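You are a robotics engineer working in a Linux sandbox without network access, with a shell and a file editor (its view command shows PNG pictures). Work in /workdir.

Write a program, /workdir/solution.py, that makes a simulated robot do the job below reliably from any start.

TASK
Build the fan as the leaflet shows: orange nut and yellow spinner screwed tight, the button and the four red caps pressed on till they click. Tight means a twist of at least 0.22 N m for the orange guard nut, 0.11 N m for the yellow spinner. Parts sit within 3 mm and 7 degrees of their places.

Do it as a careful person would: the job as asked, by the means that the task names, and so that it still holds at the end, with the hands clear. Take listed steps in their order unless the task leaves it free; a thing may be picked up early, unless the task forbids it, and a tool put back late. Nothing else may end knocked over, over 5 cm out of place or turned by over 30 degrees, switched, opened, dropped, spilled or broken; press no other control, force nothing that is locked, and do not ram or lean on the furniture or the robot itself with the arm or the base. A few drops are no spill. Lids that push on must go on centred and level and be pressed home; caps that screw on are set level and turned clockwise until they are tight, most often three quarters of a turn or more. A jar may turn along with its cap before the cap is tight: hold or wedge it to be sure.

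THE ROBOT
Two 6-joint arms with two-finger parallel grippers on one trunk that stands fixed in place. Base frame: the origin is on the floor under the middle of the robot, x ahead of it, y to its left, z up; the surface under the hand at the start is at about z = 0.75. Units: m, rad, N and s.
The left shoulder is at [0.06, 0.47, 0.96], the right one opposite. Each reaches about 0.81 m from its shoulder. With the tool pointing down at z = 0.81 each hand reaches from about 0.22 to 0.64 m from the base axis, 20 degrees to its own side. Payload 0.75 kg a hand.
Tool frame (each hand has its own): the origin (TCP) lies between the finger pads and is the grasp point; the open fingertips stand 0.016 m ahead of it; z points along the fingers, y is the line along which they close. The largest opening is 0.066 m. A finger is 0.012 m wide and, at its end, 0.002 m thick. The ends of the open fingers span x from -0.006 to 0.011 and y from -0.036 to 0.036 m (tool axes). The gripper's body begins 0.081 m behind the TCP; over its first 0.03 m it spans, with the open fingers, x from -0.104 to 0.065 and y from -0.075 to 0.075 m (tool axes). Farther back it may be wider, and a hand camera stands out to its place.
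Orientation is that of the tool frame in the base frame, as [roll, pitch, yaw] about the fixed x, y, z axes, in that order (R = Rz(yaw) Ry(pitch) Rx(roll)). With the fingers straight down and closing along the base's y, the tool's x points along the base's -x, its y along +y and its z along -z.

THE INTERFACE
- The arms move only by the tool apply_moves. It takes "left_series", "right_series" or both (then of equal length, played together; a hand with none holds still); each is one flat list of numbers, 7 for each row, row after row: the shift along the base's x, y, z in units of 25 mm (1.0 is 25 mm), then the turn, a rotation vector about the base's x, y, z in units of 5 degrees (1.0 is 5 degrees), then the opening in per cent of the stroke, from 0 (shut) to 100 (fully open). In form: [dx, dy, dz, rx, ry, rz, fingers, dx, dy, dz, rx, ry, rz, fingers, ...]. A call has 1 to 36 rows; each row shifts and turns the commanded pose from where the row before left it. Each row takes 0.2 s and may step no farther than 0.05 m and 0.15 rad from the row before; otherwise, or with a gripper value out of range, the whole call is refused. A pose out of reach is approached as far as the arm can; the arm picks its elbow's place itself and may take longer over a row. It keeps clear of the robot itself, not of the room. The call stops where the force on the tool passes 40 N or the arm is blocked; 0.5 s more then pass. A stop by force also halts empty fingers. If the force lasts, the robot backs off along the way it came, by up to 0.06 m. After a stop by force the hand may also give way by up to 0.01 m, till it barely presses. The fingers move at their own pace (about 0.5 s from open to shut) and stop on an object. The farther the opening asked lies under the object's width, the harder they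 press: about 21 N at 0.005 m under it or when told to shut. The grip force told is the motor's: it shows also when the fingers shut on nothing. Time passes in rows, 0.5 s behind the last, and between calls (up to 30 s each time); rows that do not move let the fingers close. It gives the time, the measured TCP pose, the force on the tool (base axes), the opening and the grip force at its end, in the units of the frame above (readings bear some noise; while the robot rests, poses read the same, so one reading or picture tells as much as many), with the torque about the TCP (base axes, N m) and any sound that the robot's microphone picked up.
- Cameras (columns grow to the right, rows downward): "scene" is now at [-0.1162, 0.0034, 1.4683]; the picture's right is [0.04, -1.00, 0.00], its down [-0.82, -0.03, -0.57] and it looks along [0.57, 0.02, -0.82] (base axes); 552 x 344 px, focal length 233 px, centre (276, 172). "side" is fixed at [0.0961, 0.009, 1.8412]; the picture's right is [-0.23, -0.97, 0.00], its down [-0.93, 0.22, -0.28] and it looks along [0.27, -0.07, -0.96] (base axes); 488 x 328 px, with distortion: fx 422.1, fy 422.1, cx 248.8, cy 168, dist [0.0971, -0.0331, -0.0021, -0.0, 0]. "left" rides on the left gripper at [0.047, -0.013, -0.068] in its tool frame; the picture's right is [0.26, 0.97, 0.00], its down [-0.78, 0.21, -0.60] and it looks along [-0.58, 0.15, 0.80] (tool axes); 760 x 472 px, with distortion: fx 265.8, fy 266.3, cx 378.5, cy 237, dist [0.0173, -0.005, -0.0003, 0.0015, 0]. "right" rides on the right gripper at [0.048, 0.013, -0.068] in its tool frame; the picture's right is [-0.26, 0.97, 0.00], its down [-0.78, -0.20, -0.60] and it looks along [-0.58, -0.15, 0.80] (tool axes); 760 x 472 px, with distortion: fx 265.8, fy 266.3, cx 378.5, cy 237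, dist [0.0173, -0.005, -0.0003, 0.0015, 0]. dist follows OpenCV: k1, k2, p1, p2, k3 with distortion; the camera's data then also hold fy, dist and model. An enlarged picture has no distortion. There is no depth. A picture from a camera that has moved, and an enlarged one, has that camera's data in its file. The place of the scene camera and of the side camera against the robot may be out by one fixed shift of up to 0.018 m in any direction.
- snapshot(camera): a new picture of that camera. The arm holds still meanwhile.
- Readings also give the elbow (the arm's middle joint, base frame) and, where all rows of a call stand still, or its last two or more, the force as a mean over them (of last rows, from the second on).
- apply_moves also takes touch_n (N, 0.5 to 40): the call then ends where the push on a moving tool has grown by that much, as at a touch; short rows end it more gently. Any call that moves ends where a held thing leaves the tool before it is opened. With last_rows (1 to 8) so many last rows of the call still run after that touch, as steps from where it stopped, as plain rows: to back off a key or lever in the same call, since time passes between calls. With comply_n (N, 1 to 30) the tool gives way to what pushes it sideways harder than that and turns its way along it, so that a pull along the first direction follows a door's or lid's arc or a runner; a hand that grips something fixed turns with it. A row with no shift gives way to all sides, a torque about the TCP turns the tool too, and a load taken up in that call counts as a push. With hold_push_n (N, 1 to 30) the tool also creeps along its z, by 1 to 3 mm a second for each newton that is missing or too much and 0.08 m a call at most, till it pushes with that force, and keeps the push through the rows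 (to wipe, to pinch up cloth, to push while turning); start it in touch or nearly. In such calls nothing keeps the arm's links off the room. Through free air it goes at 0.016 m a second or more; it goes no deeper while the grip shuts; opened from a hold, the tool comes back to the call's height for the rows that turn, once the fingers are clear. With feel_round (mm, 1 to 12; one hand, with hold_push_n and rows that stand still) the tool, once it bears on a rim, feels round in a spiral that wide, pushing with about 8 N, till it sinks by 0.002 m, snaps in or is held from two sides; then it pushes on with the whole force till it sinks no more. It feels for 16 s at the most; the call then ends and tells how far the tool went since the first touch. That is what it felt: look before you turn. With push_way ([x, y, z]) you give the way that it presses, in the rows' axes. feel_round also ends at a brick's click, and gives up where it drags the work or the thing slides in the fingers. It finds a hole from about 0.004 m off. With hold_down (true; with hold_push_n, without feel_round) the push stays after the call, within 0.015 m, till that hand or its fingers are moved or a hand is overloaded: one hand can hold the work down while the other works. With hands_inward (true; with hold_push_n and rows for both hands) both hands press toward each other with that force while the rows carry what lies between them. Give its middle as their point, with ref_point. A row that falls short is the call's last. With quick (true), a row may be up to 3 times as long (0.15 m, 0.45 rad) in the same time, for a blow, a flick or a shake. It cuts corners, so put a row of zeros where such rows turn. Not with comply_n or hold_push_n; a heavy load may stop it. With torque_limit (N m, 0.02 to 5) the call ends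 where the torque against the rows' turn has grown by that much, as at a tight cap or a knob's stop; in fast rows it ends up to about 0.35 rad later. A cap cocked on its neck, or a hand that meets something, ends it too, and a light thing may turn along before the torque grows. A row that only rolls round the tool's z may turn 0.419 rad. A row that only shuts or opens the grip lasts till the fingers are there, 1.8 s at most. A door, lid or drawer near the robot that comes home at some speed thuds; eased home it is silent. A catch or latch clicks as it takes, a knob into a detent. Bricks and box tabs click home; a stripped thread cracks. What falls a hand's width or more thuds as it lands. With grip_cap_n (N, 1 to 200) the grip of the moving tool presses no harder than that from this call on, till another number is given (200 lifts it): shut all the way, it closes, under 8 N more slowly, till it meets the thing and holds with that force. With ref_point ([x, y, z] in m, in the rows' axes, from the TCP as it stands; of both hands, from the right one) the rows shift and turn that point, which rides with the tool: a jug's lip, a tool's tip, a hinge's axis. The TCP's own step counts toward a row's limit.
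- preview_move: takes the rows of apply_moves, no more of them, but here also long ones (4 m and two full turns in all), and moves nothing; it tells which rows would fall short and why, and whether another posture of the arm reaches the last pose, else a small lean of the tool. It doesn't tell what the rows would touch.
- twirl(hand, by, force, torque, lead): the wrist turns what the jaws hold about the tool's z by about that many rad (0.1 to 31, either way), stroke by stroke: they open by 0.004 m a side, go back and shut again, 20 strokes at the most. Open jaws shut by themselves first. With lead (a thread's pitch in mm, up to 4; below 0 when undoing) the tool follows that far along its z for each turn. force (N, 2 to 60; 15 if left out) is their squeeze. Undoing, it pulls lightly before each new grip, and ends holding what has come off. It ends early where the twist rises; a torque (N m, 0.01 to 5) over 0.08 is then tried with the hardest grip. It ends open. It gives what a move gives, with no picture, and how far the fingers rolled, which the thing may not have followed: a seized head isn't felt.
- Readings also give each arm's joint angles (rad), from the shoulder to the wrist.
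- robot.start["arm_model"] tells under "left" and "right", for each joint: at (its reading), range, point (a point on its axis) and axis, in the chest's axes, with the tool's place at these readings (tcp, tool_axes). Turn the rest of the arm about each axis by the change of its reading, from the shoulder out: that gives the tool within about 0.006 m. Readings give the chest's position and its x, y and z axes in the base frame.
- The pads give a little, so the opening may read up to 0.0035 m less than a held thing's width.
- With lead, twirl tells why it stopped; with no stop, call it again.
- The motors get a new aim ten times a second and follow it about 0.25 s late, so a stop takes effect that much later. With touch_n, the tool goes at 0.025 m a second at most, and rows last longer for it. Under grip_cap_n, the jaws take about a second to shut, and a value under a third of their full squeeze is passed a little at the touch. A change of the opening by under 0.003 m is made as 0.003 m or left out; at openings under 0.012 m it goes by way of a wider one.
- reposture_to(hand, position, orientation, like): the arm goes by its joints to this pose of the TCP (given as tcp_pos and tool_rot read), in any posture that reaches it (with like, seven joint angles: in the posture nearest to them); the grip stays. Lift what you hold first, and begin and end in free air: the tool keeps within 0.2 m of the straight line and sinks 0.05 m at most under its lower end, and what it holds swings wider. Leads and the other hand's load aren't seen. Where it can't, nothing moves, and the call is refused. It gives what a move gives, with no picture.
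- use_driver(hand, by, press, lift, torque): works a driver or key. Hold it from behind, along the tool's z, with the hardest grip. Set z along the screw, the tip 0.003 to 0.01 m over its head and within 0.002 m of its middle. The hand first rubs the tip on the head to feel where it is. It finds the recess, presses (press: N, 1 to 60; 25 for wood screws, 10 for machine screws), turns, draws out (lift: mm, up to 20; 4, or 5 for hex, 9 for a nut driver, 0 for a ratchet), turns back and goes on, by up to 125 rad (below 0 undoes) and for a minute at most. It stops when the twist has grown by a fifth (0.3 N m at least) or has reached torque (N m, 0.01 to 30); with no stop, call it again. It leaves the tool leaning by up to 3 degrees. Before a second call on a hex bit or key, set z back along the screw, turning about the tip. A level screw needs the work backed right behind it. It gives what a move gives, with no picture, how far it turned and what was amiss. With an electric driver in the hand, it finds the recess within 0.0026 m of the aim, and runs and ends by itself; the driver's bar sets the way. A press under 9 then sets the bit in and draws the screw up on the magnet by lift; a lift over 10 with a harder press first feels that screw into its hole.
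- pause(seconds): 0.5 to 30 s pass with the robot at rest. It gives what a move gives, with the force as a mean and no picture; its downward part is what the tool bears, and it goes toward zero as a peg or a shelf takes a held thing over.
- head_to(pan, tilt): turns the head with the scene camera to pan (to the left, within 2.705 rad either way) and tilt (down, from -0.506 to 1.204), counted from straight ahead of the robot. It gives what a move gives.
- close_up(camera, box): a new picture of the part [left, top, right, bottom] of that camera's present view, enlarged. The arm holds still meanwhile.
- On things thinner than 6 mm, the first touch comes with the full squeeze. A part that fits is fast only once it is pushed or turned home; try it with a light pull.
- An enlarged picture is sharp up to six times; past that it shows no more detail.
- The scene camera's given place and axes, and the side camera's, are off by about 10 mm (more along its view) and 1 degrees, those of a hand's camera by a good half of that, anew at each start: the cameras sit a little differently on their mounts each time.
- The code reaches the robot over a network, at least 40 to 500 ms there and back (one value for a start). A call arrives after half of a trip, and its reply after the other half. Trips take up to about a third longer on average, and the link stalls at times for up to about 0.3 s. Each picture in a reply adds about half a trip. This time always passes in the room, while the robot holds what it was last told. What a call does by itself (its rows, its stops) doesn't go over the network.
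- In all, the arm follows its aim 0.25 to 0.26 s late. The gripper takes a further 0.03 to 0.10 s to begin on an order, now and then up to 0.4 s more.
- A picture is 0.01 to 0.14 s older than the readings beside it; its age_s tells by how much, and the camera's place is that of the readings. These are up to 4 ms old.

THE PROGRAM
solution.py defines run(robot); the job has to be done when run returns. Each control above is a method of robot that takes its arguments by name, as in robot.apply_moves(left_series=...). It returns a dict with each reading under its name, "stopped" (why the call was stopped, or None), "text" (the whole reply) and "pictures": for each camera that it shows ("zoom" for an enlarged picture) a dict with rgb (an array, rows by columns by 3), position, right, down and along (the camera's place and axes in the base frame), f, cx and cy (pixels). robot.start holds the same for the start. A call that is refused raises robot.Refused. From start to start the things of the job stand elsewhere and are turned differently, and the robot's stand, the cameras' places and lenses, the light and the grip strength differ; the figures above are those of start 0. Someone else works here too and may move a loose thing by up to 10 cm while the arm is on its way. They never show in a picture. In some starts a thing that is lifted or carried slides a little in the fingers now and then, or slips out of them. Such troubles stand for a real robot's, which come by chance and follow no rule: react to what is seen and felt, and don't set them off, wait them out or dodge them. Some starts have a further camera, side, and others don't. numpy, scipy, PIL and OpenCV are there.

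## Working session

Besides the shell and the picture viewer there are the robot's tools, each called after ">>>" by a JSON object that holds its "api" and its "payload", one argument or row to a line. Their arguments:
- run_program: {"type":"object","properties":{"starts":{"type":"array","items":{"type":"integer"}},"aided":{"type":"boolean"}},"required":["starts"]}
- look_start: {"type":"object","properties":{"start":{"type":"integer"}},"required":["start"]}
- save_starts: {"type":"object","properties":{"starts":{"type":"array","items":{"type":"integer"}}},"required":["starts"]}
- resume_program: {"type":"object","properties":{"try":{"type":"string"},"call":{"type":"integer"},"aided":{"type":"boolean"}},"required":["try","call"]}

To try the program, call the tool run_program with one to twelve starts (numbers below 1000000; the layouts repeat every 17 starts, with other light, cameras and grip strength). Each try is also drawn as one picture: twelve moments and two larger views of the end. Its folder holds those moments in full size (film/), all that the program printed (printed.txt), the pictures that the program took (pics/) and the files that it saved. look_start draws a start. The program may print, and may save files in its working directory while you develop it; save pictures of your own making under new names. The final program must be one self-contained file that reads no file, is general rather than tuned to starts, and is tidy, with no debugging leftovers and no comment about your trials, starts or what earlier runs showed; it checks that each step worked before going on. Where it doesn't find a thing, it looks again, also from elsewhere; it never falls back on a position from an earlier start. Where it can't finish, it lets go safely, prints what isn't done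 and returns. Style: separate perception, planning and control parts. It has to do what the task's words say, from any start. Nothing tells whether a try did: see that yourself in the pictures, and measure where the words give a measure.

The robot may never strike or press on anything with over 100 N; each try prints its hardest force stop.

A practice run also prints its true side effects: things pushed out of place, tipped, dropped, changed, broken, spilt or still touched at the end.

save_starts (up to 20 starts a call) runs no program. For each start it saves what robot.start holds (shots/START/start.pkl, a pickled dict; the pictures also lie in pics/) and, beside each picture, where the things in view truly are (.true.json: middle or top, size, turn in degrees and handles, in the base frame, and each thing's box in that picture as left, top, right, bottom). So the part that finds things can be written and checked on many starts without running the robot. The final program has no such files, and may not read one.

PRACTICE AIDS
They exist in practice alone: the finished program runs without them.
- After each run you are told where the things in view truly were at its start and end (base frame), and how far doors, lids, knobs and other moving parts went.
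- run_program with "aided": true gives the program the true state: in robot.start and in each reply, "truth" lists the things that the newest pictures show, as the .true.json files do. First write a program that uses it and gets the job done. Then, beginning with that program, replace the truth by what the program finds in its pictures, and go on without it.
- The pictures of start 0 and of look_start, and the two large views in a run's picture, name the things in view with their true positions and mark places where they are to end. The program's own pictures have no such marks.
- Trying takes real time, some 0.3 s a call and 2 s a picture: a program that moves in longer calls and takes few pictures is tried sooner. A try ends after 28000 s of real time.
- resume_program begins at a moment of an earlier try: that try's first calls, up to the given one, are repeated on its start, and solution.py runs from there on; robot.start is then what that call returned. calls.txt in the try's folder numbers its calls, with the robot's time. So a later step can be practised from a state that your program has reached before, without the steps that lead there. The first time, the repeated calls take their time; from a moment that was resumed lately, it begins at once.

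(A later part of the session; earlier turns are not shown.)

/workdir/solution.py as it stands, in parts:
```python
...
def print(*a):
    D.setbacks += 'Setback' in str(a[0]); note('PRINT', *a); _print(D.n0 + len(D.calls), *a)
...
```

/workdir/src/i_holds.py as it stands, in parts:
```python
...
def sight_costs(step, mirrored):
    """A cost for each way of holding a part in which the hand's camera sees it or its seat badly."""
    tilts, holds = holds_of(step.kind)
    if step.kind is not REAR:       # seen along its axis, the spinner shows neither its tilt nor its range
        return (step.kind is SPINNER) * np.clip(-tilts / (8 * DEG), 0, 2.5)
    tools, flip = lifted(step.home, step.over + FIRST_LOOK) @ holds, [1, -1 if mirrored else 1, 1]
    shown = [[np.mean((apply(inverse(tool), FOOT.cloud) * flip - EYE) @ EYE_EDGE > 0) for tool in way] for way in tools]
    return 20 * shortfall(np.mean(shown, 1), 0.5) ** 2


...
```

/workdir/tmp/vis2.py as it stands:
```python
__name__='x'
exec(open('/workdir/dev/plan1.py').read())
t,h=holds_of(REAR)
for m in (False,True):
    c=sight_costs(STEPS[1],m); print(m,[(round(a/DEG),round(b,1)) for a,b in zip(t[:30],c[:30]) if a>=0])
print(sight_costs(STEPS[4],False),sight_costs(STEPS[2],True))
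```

```bash
cd /workdir; pkill -f plan1.py; sed -i 's/20 \* shortfall(np.mean(shown, 1), 0.5) \*\* 2/20 * shortfall(np.mean(shown, 1), 0.35) ** 2/' src/i_holds.py; python tmp/vis2.py | head -1; (python dev/plan1.py 9 3 4 6 12 0 1 2 5 > tmp/plan_d1.txt 2>&1 &) ; (python dev/plan1.py 8 10 11 13 14 15 16 7 > tmp/plan_d2.txt 2>&1 &); cat src/f_search.py src/f_unseated.py src/g_calibration.py src/h_room.py
```

```text
False [(0, np.float64(0.0)), (0, np.float64(0.0)), (8, np.float64(0.0)), (8, np.float64(0.0)), (15, np.float64(0.0)), (15, np.float64(0.0)), (22, np.float64(0.8)), (22, np.float64(0.0)), (28, np.float64(9.3)), (28, np.float64(0.0)), (33, np.float64(16.7)), (33, np.float64(0.0)), (38, np.float64(18.4)), (38, np.float64(1.2)), (42, np.float64(19.6)), (42, np.float64(6.0))]

# ======================================================================================
# Perception: searching pictures for parts
# ======================================================================================

CELL = 2.5 * MM             # the grid on which pictures are laid out as seen from above
ALL_ROUND = np.arange(720) * 0.5 * DEG


@dataclass
class Shot:
    """Views taken from one place, the finer ones last."""
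    views: list
    camera: np.ndarray      # the camera's pose in the base frame
    tool: np.ndarray        # the pose of the hand that carries the camera
    fingers: list           # that hand's (mesh, pose in the camera) bodies

    def colours(self, points):
        """The colours at a two-dimensional array of points, and whether each point is in sight."""
        points = apply(inverse(self.camera), points)
        rgb, seen = np.zeros(points.shape, np.float32), np.zeros(points.shape[:2], bool)
        for view in self.views:
            pixels = view.project(points)
            inside = view.inside(pixels) & (points[..., 2] > 0)
            rgb[inside], seen = view.colours(pixels)[inside], seen | inside
        if self.fingers:
            rays = np.ones((*points[::3, ::3].shape[:2], 3))
            rays[..., :2] = points[::3, ::3, :2] / np.maximum(points[::3, ::3, 2:], 1e-4)
            hidden = np.isfinite(first_hits(rays.reshape(-1, 3), self.fingers)[0]).reshape(rays.shape[:2])
            seen &= np.kron(hidden, np.ones((3, 3)))[:seen.shape[0], :seen.shape[1]] == 0
        return rgb, seen

    def bodies(self, parts):
        """What may hide a thing: the fingers and these parts."""
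        return self.fingers + [(part.kind.mesh, inverse(self.camera) @ part.place) for part in parts]


def level_grid(centre, half, cell=CELL):
    """A level grid of points around a centre; rows run along y and columns along x."""
    x, y = (cell * np.arange(-int(h / cell), int(h / cell) + 1) for h in half)
    return np.stack([*np.meshgrid(x, y), np.zeros((len(y), len(x)))], -1) + centre


def balanced(wanted, unwanted, strictness=1):
    return (wanted / wanted.sum() - strictness * unwanted / unwanted.sum()).astype(np.float32)


@functools.cache
def stencil_of(kind):
    """A part from above as (height, weights) layers: positive on its paint and negative around it."""
    mesh, middle = kind.mesh, int(kind.radius / CELL) + 6
    top = np.full((2 * middle + 1,) * 2, -1.0, np.float32)
    fine = cv2.resize(top, None, fx=5, fy=5)
    for face in np.argsort(mesh.centres[:, 2]):
        if mesh.normals[face, 2] > 0.3:
            corners = (mesh.points[mesh.faces[face], :2] / CELL + middle) * 5 + 2
            height = mesh.centres[face, 2] if mesh.paints[face] == kind.paint else -1.0
            cv2.fillPoly(fine, [np.round(corners).astype(np.int32)], height)
    top = fine[2::5, 2::5]
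    near, far = (cv2.dilate(top, cv2.getStructuringElement(cv2.MORPH_ELLIPSE, (size, size))) for size in (5, 11))
    weights = balanced(top >= 0, (near < 0) & (far >= 0), 2 if kind.paint == DARK else 1)
    heights = np.where(top >= 0, top, far)
    layers = np.where(weights != 0, np.floor(heights / (30 * MM)), -1)
    return [(float(np.median(heights[layers == k])), weights * (layers == k)) for k in np.unique(layers) if k >= 0]


def best_places(shot, stencil, paint, yaws, centre, half, cell=CELL):
    """Where a stencil matches a shot best, as (score, pose) pairs with the best first."""
    border = len(stencil[0][1]) // 2
    grid = level_grid(centre, np.add(half, (border + 0.5) * cell), cell)
    maps = []
    for height, _ in stencil:
        rgb, seen = shot.colours(grid + height * UP)
        if paint == DARK and seen.any():
            rgb *= max(1.0, MAT_COLOUR.max() / (np.median(rgb[seen].max(-1)) + 1))
        maps.append((likeness(rgb, paint) * seen).astype(np.float32))
    scores = []
    for yaw in yaws:
        turn = cv2.getRotationMatrix2D((border, border), -yaw / DEG, 1)
        scores.append(sum(cv2.matchTemplate(picture, cv2.warpAffine(weights, turn, weights.shape), cv2.TM_CCORR)
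                          for picture, (_, weights) in zip(maps, stencil)))
    best, which = np.max(scores, 0), np.argmax(scores, 0)
    rows, columns = np.nonzero((best == cv2.dilate(best, np.ones((7, 7)))) & (best > 0.1))
    found = [(float(best[r, c]), pose(grid[r + border, c + border], rot_z(yaws[which[r, c]])))
             for r, c in zip(rows, columns)]
    return sorted(found, key=lambda pair: -pair[0])


def search(shot, kind, centre, half, yaws=None):
    """The places in a level rectangle where an upright part seems to stand."""
    if yaws is None:
        yaws = np.arange(0, kind.period, 8 * MM / kind.radius) if kind.period else [0.0]
    return best_places(shot, stencil_of(kind), kind.paint, yaws, centre, half)


def find_board(shot):
    """The board's pose: a rectangle with no bare wood in it and bare wood all round it."""
    cell, band = 5 * MM, 30 * MM
    outside = (np.abs(level_grid(np.zeros(3), [BOARD_HALF[1] + 3 * band] * 2, cell)[..., :2]) - BOARD_HALF).max(-1)
    weights = balanced((outside > 0) & (outside < band), (outside <= 0) & (outside > -band))
    found = best_places(shot, [(0.0, weights)], WOOD, np.arange(-16, 16.5) * DEG, WORK_PLACE, (0.2, 0.3), cell)
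    return found[0][1] if found and found[0][0] > 0.3 else None


def white_balance(shot, centre, half, parts=()):
    """The gains that give the bare mat in a level rectangle its true colour."""
    grid = level_grid(centre, half, 2 * CELL)
    rgb, bare = shot.colours(grid)
    bare &= rgb[..., 2] > 0.8 * rgb[..., 0]     # wood is far less blue than this in any light
    for part in parts:
        bare &= np.linalg.norm(grid[..., :2] - part.place[:2, 3], axis=-1) > part.kind.radius + 20 * MM
    return MAT_COLOUR / np.median(rgb[bare], 0) if bare.sum() > 100 else np.ones(3)


def rings_on(place, radii, heights):
    """Points all round a part's axis, a row for each radius and height in millimetres."""
    return apply(place, (np.reshape(radii, (-1, 1, 1)) * level(ALL_ROUND) + np.reshape(heights, (-1, 1, 1)) * UP) * MM)


def lug_votes(shot, place, radii, turns, others):
    """How much green a shot shows at the lugs of the guards, for each of these turns about their axis."""
    points = rings_on(place, radii, 41)
    rgb, seen = shot.colours(points)
    rays = apply(inverse(shot.camera), points).reshape(-1, 3)
    seen &= np.isinf(first_hits(rays / rays[:, 2:], shot.bodies([Part(DRUM, place), *others]))[0]).reshape(seen.shape)
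    votes = (np.minimum(3 * likeness(rgb, GREEN) + likeness(rgb, RED) - 1, 1) * seen).sum(0)
    return shortfall(np.abs((ALL_ROUND - turns[:, None]) % (np.pi / 2) - PIN_ANGLES[0]), 7 * DEG) @ votes


def rear_turn(shot, place, others):
    """The turn about its axis that brings the rear guard's lugs to where a shot shows them."""
    turns = ALL_ROUND[:180] - np.pi / 4
    return turns[np.argmax(lug_votes(shot, place, (96, 99, 102), turns, others) - 15 * np.abs(turns))]


def front_turn(shot, place, others):
    """The turn about its axis that brings the front guard to where a shot shows it; None if its wires do not show.

    The wires tell the turn finely, but only up to the step from one wire to the next. The lugs settle the rest.
    """
    radii = np.array([32, 38, 44, 50])
    rgb, seen = shot.colours(rings_on(place, radii, 43.5 - radii / 8))
    light, gap = np.log(rgb.min(-1) + 10), len(ALL_ROUND) // WIRES // 2
    seen &= np.roll(seen, gap + 3, 1) & np.roll(seen, -gap - 3, 1)
    darker = np.clip((np.roll(light, gap, 1) + np.roll(light, -gap, 1)) / 2 - light, -0.3, 0.3)
    wave = np.mean(darker * seen * np.exp(1j * WIRES * ALL_ROUND))
    if abs(wave) < 0.03:
        return None
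    turns = (np.angle(wave) + 2 * np.pi * np.arange(-WIRES // 8, WIRES // 8)) / WIRES
    rear = [part for part in others if part.kind is REAR]
    votes = lug_votes(shot, place @ pose(-38 * MM * UP), (94, 95, 103, 104), turns, rear)
    return turns[np.argmax(np.maximum(votes, votes / 4) - 100 * np.abs(turns))]


def measure_with(shot, kind, guess, others, cover, reach):
    """Fits a part near a guess that has this covariance. All is in the base frame."""
    near = [part for part in others if length((part.place - guess)[:3, 3]) < part.kind.radius + kind.radius + 0.12]
    prior = Fit(guess, cover, 0.0, 0).moved(inverse(shot.camera))
    fit = fit_shape(shot.views, kind.mesh, prior.place, prior.cover, shot.bodies(near), reach).moved(shot.camera)
    if kind is FRONT:       # its outline says little about its turn
        unturned = pose(fit.place[:3, 3], rot_between(guess[:3, 2], fit.place[:3, 2]) @ guess[:3, :3])
        turn = front_turn(shot, unturned, near)
        fit.place = fit.place if turn is None else unturned @ turns_about_z(turn)
    return fit


def measure(shot, kind, guess, others, shift, turn, reach=4 * MM, axes=np.eye(3)):
    """Fits a part near a guess that is good to a shift and a turn in these axes."""
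    return measure_with(shot, kind, guess, others, spread(shift, turn, axes), reach)

# ======================================================================================
# Perception: finding a part that has fallen onto something
# ======================================================================================

VOXEL = 5 * MM


def paint_votes(shot, paint, points, parts):
    """How much each of an array of points shows a paint that these known parts do not account for."""
    view, flat = shot.views[0], points.reshape(-1, points.shape[-2], 3)
    known = np.zeros(view.rgb.shape[:2], np.uint8)
    for part in parts:
        mesh = part.kind.mesh
        quads = apply(inverse(shot.camera) @ part.place, mesh.points)[mesh.faces[mesh.paints == paint]]
        for quad in view.project(quads[quads[..., 2].min(1) > 0.02]):
            cv2.fillConvexPoly(known, np.round(quad).astype(np.int32), 1)
    pixels = view.project(apply(inverse(shot.camera), flat)).astype(np.float32)
    known = cv2.remap(cv2.dilate(known, np.ones((3, 3))), pixels, None, cv2.INTER_NEAREST)
    rgb, seen = shot.colours(flat)
    return (likeness(rgb, paint) * seen * (known == 0)).reshape(points.shape[:-1])


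def attitudes(kind, steepest, spacing):
    """Rotations, about evenly spaced, that lean a part by up to an angle."""
    leans = [level(way) * lean for lean in np.arange(0, steepest + 1e-6, spacing)
             for way in np.linspace(0, 2 * np.pi, max(1, round(2 * np.pi * np.sin(lean) / spacing)), endpoint=False)]
    return [rot(lean) @ rot_z(yaw) for lean in leans for yaw in np.arange(0, kind.period or 0.1, 15 * DEG)]


def stray_guesses(shots, world, kind):
    """Rough poses for a part at the place over the board where the shots agree best on its paint."""
    layer = level_grid(np.r_[world.board[:2, 3], TABLE_TOP], BOARD_HALF + 0.1, VOXEL)
    points = layer + np.arange(56)[:, None, None, None] * VOXEL * UP
    votes = np.maximum(sum(paint_votes(shot, kind.paint, points, world.parts) for shot in shots) - 1.5, 0)
    votes *= apply(inverse(world.board), layer)[..., 0] < BOARD_HALF[0] + 0.03
    peak = np.unravel_index(np.argmax(ndimage.gaussian_filter(votes, 0.6 * kind.radius / VOXEL)), votes.shape)
    if kind in SMALL:
        return [pose(points[peak] - kind.height / 2 * turn[:, 2], turn) for turn in attitudes(kind, 90 * DEG, 30 * DEG)]
    span = int(1.7 * kind.radius / VOXEL)
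    window = (slice(None), *(slice(max(0, k - span), k + span) for k in peak[1:]))
    votes, points = votes[window].astype(np.float32), points[window]
    spectrum, cloud, found = fft.rfftn(votes), cloud_of(kind.mesh), []
    for rotation in attitudes(kind, 60 * DEG, 12 * DEG):
        shape = np.zeros_like(votes)
        np.add.at(shape, tuple(np.round(cloud @ rotation.T / VOXEL).astype(int).T[::-1]), 1)
        scores = fft.irfftn(spectrum * fft.rfftn(shape).conj(), votes.shape)
        found.append((scores.max(), pose(points[np.unravel_index(np.argmax(scores), scores.shape)], rotation)))
    return [place for score, place in sorted(found, key=lambda pair: -pair[0])[:8]]


def find_stray(shots, world, kind):
    """The pose of a part that lies on top of something; None unless several shots bear it out."""
    best, best_share = None, 0.35 if kind is FRONT else 0.5
    for place in stray_guesses(shots, world, kind):
        cover, fits = spread(5 * MM, 15 * DEG), []
        for reach, shot in itertools.product((8 * MM, 3 * MM), shots):
            fits.append(measure_with(shot, kind, place, world.parts, cover, reach))
            if fits[-1].count > 20:
                place, cover = fits[-1].place, fits[-1].cover + spread(1.5 * MM, 2 * DEG)
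        shares = sorted(fit.share for fit in fits[len(shots):] if fit.count > 20)
        if len(shares) > 1 and np.mean(shares[-3:]) > best_share:
            best, best_share = place, np.mean(shares[-3:])
    return best

# ======================================================================================
# Perception: where the cameras and the joints truly stand
# ======================================================================================

JOINT_DOUBT = np.array([1.0, 1.0, 1.0, 2.0, 2.0, 2.0]) * DEG
HAND_MOUNT_DOUBT = np.repeat([6 * MM, 0.6 * DEG], 3)
SCENE_MOUNT_DOUBT = np.repeat([20 * MM, 1.2 * DEG], 3)


class Lens:
    """A camera's true place, on a hand's tool or else in the room, and the errors of that arm's readings."""

    def __init__(self, told, chain=None):
        self.told, self.chain = told, chain
        self.errors = np.zeros(12)      # the step from the told mount to the true one; true less read joint angles
        self.doubt = np.r_[HAND_MOUNT_DOUBT if chain else SCENE_MOUNT_DOUBT, JOINT_DOUBT]
        self.gains = np.ones(3)
        if chain:
            chain.errors = self.errors[6:]

    @property
    def mount(self):
        return nudged(self.told, self.errors[:6])

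    def angles(self, view):
        return self.chain.solve(view.told @ inverse(self.told)) + self.chain.errors

    def carrier(self, view):
        """The true pose of what carried the camera when it took a view."""
        return self.chain.forward(self.angles(view)) if self.chain else np.eye(4)

    def shot(self, views, opening=None):
        fingers = [(finger_mesh(opening), inverse(self.mount))] if self.chain else []
        carrier = self.carrier(views[0])
        return Shot(views, carrier @ self.mount, carrier, fingers)

    def slopes(self, view, point):
        """How the errors shift and turn a thing that is seen at a point."""
        carrier, slope = self.carrier(view), np.zeros((6, 12))
        axes = carrier[:3, :3]
        slope[:3, :3] = slope[3:, 3:6] = axes
        slope[:3, 3:6] = np.cross(axes.T, point - (carrier @ self.mount)[:3, 3]).T
        if self.chain:
            slope[:, 6:] = self.chain.jacobian(self.angles(view), apply(inverse(carrier), point))
        return slope


@dataclass
class Sighting:
    """A fit in a camera's frame: of a part at rest, or of the hand's own fingers if part is None."""
    lens: Lens
    view: View
    fit: Fit
    part: object = None


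def sight_fingers(lens, view, opening, first):
    """A sighting of the fingers, which a first look has to seek in a wider range; None if they do not show well."""
    mesh, guess = finger_mesh(opening), inverse(lens.mount)
    offsets = level_grid(np.zeros(3), [8.5 * MM * first] * 2, 8 * MM).reshape(-1, 3)
    fits = [fit_shape([view], mesh, guess, spread(8 * MM, 1 * DEG), (), 6 * MM if first else 3 * MM, shifted(guess, offset))
            for offset in offsets]
    best = max(fits, key=lambda fit: fit.share)
    return Sighting(lens, view, best) if best.share > 0.8 else None


def sight_landmark(lens, shot, part, others, within):
    """A sighting of a large part that may be this far from its known place; None if it does not show well."""
    seen = apply(inverse(shot.camera), part.place[:3, 3])
    if seen[2] < 0.05 or not shot.views[0].inside(shot.views[0].project(seen), 20) or (lens.chain and length(seen) > 0.5):
        return None
    guess = part.place
    if within > 12 * MM:
        found = search(shot, part.kind, np.r_[guess[:2, 3], BOARD_TOP], (within, within),
                       heading(guess[:3, 0]) + np.arange(-2, 3) * 0.08)
        if not found or found[0][0] < LEAST_SCORE[part.kind]:
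            return None
        guess = found[0][1]
    fit = measure(shot, part.kind, guess, others, 20 * MM, 5 * DEG, min(within, 10 * MM))
    good = fit.share > LEAST_SHARE and fit.count > 50
    return Sighting(lens, shot.views[0], fit.moved(inverse(shot.camera)), part) if good else None


def sighting_terms(sighting):
    """How far a sighting puts its thing from where it is thought to be; the slope and covariance of that."""
    lens, view = sighting.lens, sighting.view
    carrier = lens.carrier(view)
    seen = sighting.fit.moved(carrier @ lens.mount)
    slope, distance = lens.slopes(view, seen.place[:3, 3]), length(sighting.fit.place[:3, 3])
    if sighting.part is None:
        slope[:, 6:] = 0
        return difference(seen.place, carrier), slope, seen.cover + spread(0.1 * MM, 1 * DEG)
    cover = seen.cover + spread(0.15 * MM + distance / 1000, 0.2 * DEG)
    ray = seen.place[:3, 3] - (carrier @ lens.mount)[:3, 3]
    cover[:3, :3] += np.outer(ray, ray) / 400 ** 2
    return difference(seen.place, sighting.part.place), slope, cover


def calibrate(lenses, sightings):
    """Finds the errors of all lenses and the poses of the sighted parts, which stand on the board as a rule."""
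    parts = list(dict.fromkeys(s.part for s in sightings if s.part))
    first = dict(zip(lenses + parts, np.cumsum([0] + [12] * len(lenses) + [6] * len(parts))))
    size = 12 * len(lenses) + 6 * len(parts)
    for tolerance in (1e3, 30, 10, 4, 2, 2, 2):
        normal, right = np.eye(size) * 1e-3, np.zeros(size)

        def add(miss, cover, slopes, robust=True):
            slope = np.zeros((len(miss), size))
            for thing, block in slopes.items():
                slope[:, first[thing]:first[thing] + block.shape[1]] = block
            weight = np.linalg.inv(cover)
            if robust:
                weight /= 1 + miss @ weight @ miss / len(miss) / tolerance ** 2
            normal[:] += slope.T @ weight @ slope
            right[:] -= slope.T @ weight @ miss

        for lens in lenses:
            add(lens.errors, np.diag(lens.doubt ** 2), {lens: np.eye(12)}, robust=False)
        for part in parts:
            lean = rotvec(rot_between(UP, part.place[:3, 2]))[:2]
            add(np.r_[part.place[2, 3] - BOARD_TOP, lean], np.diag([0.7 * MM, 0.15 * DEG, 0.15 * DEG]) ** 2,
                {part: np.eye(6)[2:5]})
        for sighting in sightings:
            miss, slope, cover = sighting_terms(sighting)
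            add(miss, cover, {sighting.lens: slope, **({sighting.part: -np.eye(6)} if sighting.part else {})})
        step = np.linalg.solve(normal, right)
        for lens in lenses:
            lens.errors += step[first[lens]:][:12]
        for part in parts:
            part.place = nudged(part.place, step[first[part]:][:6])

# ======================================================================================
# Planning: room for the hand, and routes
# ======================================================================================

AMPLE = 25 * MM             # more room than this is of no further use
GRAZE = 1 * MM              # how far the shapes' margins allow a thing to reach into the hand
FOREARM_RADIUS = 45 * MM
# A finger's sections from the palm to the tip: z, least and greatest x, and thickness.
FINGER_SECTIONS = np.array([(-81, -24, 26, 52), (-38, -21, 24, 46), (-24, -16, 16.4, 19.7), (16, -3, 9.5, 2.5)]) * MM
# The low and high corners of the camera and of the gripper's body, with y folded to its size.
HAND_BOXES = np.array([[(26, 0, -90), (72, 38, -52)], [(-104, 0, -200), (65, 75, -81)]]) * MM
HAND_CLOUD = np.vstack([cloud_of(finger_mesh(50 * MM), spacing=10 * MM)] + [
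    np.stack(np.meshgrid(*np.linspace([low[0], -high[1], low[2]], high, 8).T), -1).reshape(-1, 3)
    for low, high in HAND_BOXES])


def surroundings(board):
    """Points on what stands around the board: the leaflet and the tub behind it, the furniture beside the table."""
    rise, y = np.meshgrid(np.arange(0, 0.28, 0.02), np.arange(-0.6, 0.6, 0.02))
    behind = np.stack([BOARD_HALF[0] + 0.03 + 0.5 * rise, y, rise], -1).reshape(-1, 3)
    rise, x = np.meshgrid(np.arange(0, 0.13, 0.02), np.arange(-0.1, 0.3, 0.02))
    beside = np.stack([x, np.full_like(x, BOARD_HALF[1] + 0.18), rise], -1).reshape(-1, 3)
    return apply(board, np.vstack([behind, beside, beside * [1, -1, 1]]))


class Obstacles:
    """Everything that a hand has to keep clear of."""

    def __init__(self, world, walls=True):
        self.world = world
        self.tree = cKDTree(np.vstack([world.cloud()] + [surroundings(world.board)] * walls))
        self.high = self.tree.data[self.tree.data[:, 2] > BOARD_TOP + 0.07][::3]

    def hand_room(self, tool, opening, cloud=None):
        """The least distance from the hand to a thing; negative if that reaches into the hand."""
        to_tool = inverse(tool)
        x, y, z = to_tool[:3, :3] @ (self.tree.data if cloud is None else cloud).T + to_tool[:3, 3:]
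        depth, back, front, thickness = FINGER_SECTIONS.T
        y = np.abs(y)
        by_body = (z < HAND_BOXES[0, 1, 2] + AMPLE) & (y < 0.1) & (np.abs(x) < 0.13)
        by_fingers = (z < depth[-1] + AMPLE) & (y < 0.11) & (np.abs(x) < 0.05)
        body = np.array([x[by_body], y[by_body], z[by_body]])
        x, y, z = x[by_fingers], y[by_fingers] - opening / 2, z[by_fingers]
        fingers = [np.maximum(np.interp(z, depth, back) - x, x - np.interp(z, depth, front)),
                   np.maximum(-y, y - np.interp(z, depth, thickness)), z - depth[-1]]
        outside = np.hstack([fingers] + [np.maximum(low - body, body - high) for low, high in HAND_BOXES[..., None]])
        return float(np.sqrt((np.maximum(outside, 0) ** 2).sum(0).min(initial=AMPLE ** 2)) or outside.max(0).min())

    def floor_room(self, tool, opening):
        """How high the fingertips, or with a margin the rest of the hand, are above the board or the table."""
        depth, back, front, _ = FINGER_SECTIONS[-1]
        tips = [(x, y, depth) for x in (back, front) for y in (-opening / 2, opening / 2)]
        corners = [(x, y, high[2]) for low, high in HAND_BOXES for x in (low[0], high[0]) for y in (-high[1], high[1])]
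        points = apply(tool, tips + corners)
        return float((points[:, 2] - self.world.floor(points) - np.repeat([0, 5 * MM], [4, 8])).min())

    def forearm_room(self, chain, tool):
        elbow, wrist = chain.joints(chain.solve(tool))
        points, bone = self.high - elbow, wrist - elbow
        aside = points - np.outer(np.clip(points @ bone / (bone @ bone), 0, 1), bone)
        return float(np.linalg.norm(aside, axis=1).min(initial=np.inf) - FOREARM_RADIUS)

    def room(self, chain, tool, opening, load=None):
        """The least room for an arm and for a load, given as points in the tool frame."""
        rooms = [max(self.hand_room(tool, opening), 0), self.floor_room(tool, opening), self.forearm_room(chain, tool),
                 deck_room(tool) + 5 * MM]
        if load is not None:
            points = apply(tool, load)
            rooms += [self.tree.query(points, distance_upper_bound=AMPLE)[0].min(), points[:, 2].min() - BOARD_TOP]
        return min(rooms)

    def crowding(self, tool, opening, chain=None):
        """A cost for a hand that works at a pose; high where it may graze a thing, infinite where it does not fit."""
        if self.floor_room(tool, opening) < 0.5 * MM or chain and self.forearm_room(chain, tool) < 10 * MM:
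            return np.inf
        room = self.hand_room(tool, opening)
        if room > -GRAZE and tool[2, 3] < BOARD_TOP + 0.07:     # the way down may lead past something that overhangs
            above = min(self.hand_room(lifted(tool, height), opening, self.high) for height in (0.035, 0.07, 0.11))
            room = min(room, above / 2 - 3 * MM)
        return 3 * shortfall(room, 7 * MM) ** 2 + 8 * shortfall(room + GRAZE, 2.5 * MM) if room > -GRAZE else np.inf


def rows_for(chain, start, end, speed):
    """How many rows a move between joint angles needs at a speed, 1 being the briskest."""
    step, turn = difference(chain.forward(end), chain.forward(start)), np.abs(end - start)
    return int(np.ceil(max(length(step[:3]) / 0.03, turn[:3].max() / 0.06, turn[3:].max() / 0.1,
                           length(step[3:]) / 0.11, 1e-3) / speed))


def line(chain, start, target, speed):
    """Joint angles along a straight line from joint angles to a pose."""
    tool = chain.forward(start)
    step, count = difference(target, tool), rows_for(chain, start, chain.solve(target), speed)
    return [chain.solve(nudged(tool, step * k / count)) for k in range(1, count + 1)]


def arc(chain, start, target, speed):
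    """Joint angles that change evenly from joint angles to those of a pose, gently at both ends."""
    end = chain.solve(target)
    count = rows_for(chain, start, end, speed) + 1
    while True:
        shares = np.interp(np.arange(count + 1), [0, 1, max(count - 1, 1), count], [0, 0.5, count - 1.4, count - 0.9])
        path = start + np.outer(shares / shares[-1], end - start)
        poses = [chain.forward(q) for q in path]
        steps = np.array([difference(a, b) for a, b in zip(poses, poses[1:])])
        if np.linalg.norm(steps[:, 3:], axis=1).max() < 0.125 and np.linalg.norm(steps[:, :3], axis=1).max() < 0.036:
            return list(path[1:])
        count += 2


def plan_route(chain, start, target, obstacles, opening, load=None, speed=1.0):
    """Joint angles from joint angles to a pose, over whatever is in the way; None if there is no way."""
    ends = [chain.forward(start), target]
    end_rooms = [obstacles.room(chain, end, opening, load) - 2 * MM for end in ends]

    def clear(angles, margin):
        tool = chain.forward(angles)
        near_ends = [room + 20 * (margin - 6 * MM) * length(tool[:3, 3] - end[:3, 3]) for room, end in zip(end_rooms, ends)]
        return obstacles.room(chain, tool, opening, load) >= min(margin, *near_ends)

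    heights = np.arange(min(end[2, 3] for end in ends), 1.16, 0.025)
    for margin, height in itertools.product((20 * MM, 12 * MM, 6 * MM), heights):
        first, last = (chain.drawn_in(lifted(end, height - end[2, 3])) if end[2, 3] < height else None for end in ends)
        path = [start]
        if first is not None:
            path += line(chain, start, first, 0.7 * speed)
            path += path[-1:]
        path += arc(chain, path[-1], target if last is None else last, speed)
        if last is not None:
            path += path[-1:] + line(chain, path[-1], target, 0.7 * speed)
        if all(clear(b, margin) and clear((a + b) / 2, margin) for a, b in zip(path, path[1:])):
            return path[1:]
    return None
```

```bash
cd /workdir; cp solution.py tmp/solution_dev_072.py; cat > dev/lint.py <<'E'
import ast,glob,collections,re
src='\n\n\n'.join(open(f).read().strip('\n') for f in sorted(glob.glob('/workdir/src/[a-z]_*.py')))+'\n'
for f in sorted(glob.glob('/workdir/src/[a-z]_*.py')):
    for i,l in enumerate(open(f)):
        if len(l.rstrip('\n'))>120: print(f[13:],i+1,len(l)-1,l.rstrip())
T=ast.parse(src); used=collections.Counter()
for n in ast.walk(T):
    if isinstance(n,ast.Name) and isinstance(n.ctx,ast.Load): used[n.id]+=1
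    if isinstance(n,ast.Attribute) and isinstance(n.ctx,ast.Load): used[n.attr]+=1
for n in ast.walk(T):
    if isinstance(n,(ast.FunctionDef,ast.ClassDef)) and not used[n.name] and not n.name.startswith('__'): print('unused def',n.name)
    if isinstance(n,ast.Name) and isinstance(n.ctx,ast.Store) and not used[n.id] and n.id!='_': print('unused name',n.id,n.lineno)
    if isinstance(n,ast.Attribute) and isinstance(n.ctx,ast.Store) and not used[n.attr]: print('unused attr',n.attr)
    if isinstance(n,(ast.Import,ast.ImportFrom)):
        for a in n.names:
            if not used[a.asname or a.name]: print('unused import',a.name)
    if isinstance(n,ast.FunctionDef):
        loc=collections.Counter(m.id for m in ast.walk(n) if isinstance(m,ast.Name) and isinstance(m.ctx,ast.Load))
        for a in n.args.args:
            if not loc[a.arg] and a.arg!='self': print('unused arg',n.name,a.arg)
        for m in ast.walk(n):
            if isinstance(m,ast.Name) and isinstance(m.ctx,ast.Store) and not loc[m.id] and m.id!='_': print('unused local',n.name,m.id)
E
python dev/lint.py; cat tmp/plan_d?.txt
```

```text
d_kin.py 49 123         rotation = rot_z(q[..., 0]) @ rot_y(q[..., 1] + q[..., 2]) @ rot_z(q[..., 3]) @ rot_y(q[..., 4]) @ rot_z(q[..., 5])
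e_vision.py 140 126     clear &= ~(np.isin(inner, (STEEL, CREAM)) & np.isin(paint[1], (STEEL, CREAM)) | (inner == STEEL) & (paint[1] == BACKDROP))
f_track.py 135 123         if part.kind.paint == kind.paint and length(np.cross(middle - eye, unit(point - eye))) < part.kind.radius + 5 * MM:
f_track.py 181 122         found = search(shot, kind, guess[:3, 3], (within, within), heading(guess[:3, 0]) + np.arange(-turns, turns, 0.06))
f_track.py 194 123         others = [Part(part.kind, turned @ inverse(guess) @ part.place) if part.kind is CAP and part in world.fan else part
f_track.py 242 124         fit = measure(shot, kind, shot.tool @ guess, others, scale * shift, scale * turn, scale * 4 * MM, shot.tool[:3, :3])
g_calibration.py 62 124     fits = [fit_shape([view], mesh, guess, spread(8 * MM, 1 * DEG), (), 6 * MM if first else 3 * MM, shifted(guess, offset))
g_calibration.py 71 122     if seen[2] < 0.05 or not shot.views[0].inside(shot.views[0].project(seen), 20) or (lens.chain and length(seen) > 0.5):
h_room.py 119 124         near_ends = [room + 20 * (margin - 6 * MM) * length(tool[:3, 3] - end[:3, 3]) for room, end in zip(end_rooms, ends)]
i_holds.py 166 122     rooms = [min(obstacles.hand_room(tool, opening), obstacles.floor_room(tool, opening), 4 * MM) for opening in openings]
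i_holds.py 186 124     tools = np.array([pose(point - distance * turn @ sight, turn) for turn in rotations for distance in (0.08, 0.12, 0.16)])
i_holds.py 192 126     options = [(cost, side, tool) for side, chain in chains.items() for cost, tool in zip(costs + chain.strain(tools), tools)]
i_holds.py 259 122     tools = turns_about_z(YAWS) @ np.array([resting_pose(part.kind, tilts[way]) @ holds[way, 0] for way in ways])[:, None]
j_station.py 68 121             direct = [] if overhung or part in blocking else [(picks[side, part] + seats[side]).min() for side in chains]
l_crew.py 42 123                 shot.views.append(View(self.link.call("close_up", camera=camera, box=box)["pictures"]["zoom"], lens.gains))
l_crew.py 109 122         sightings = [sight_landmark(self.scene, shot, part, self.world.without(part).loose, 6 * MM) for part in landmarks]
l_crew.py 141 123                 lens.gains = lens.gains * white_balance(self.look(arm), world.board[:3, 3], BOARD_HALF - 0.04, world.parts)
l_crew.py 145 121                                      80 * MM if marks < 2 else 10 * MM if marks < 4 else 5 * MM) for part in world.parts]
l_crew.py 157 122         """Finds the board, the fan and the loose parts afresh, from the head and then from the hands. Gives the shots."""
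l_crew.py 183 121         """Looks down at the fan from all round, and adds to the world the missing parts that lie on top of something."""
m_skills.py 193 121         """Measures the part in the hand and its seat in the same pictures. Gives the hand's pose for the part's home."""
n_job.py 51 124         """Finds everything afresh. A part may have dropped onto its seat or onto something, or been jolted off its seat."""
unused def wrap
unused arg hole_contrast kind
unused local stray_guesses score
unused def run
```

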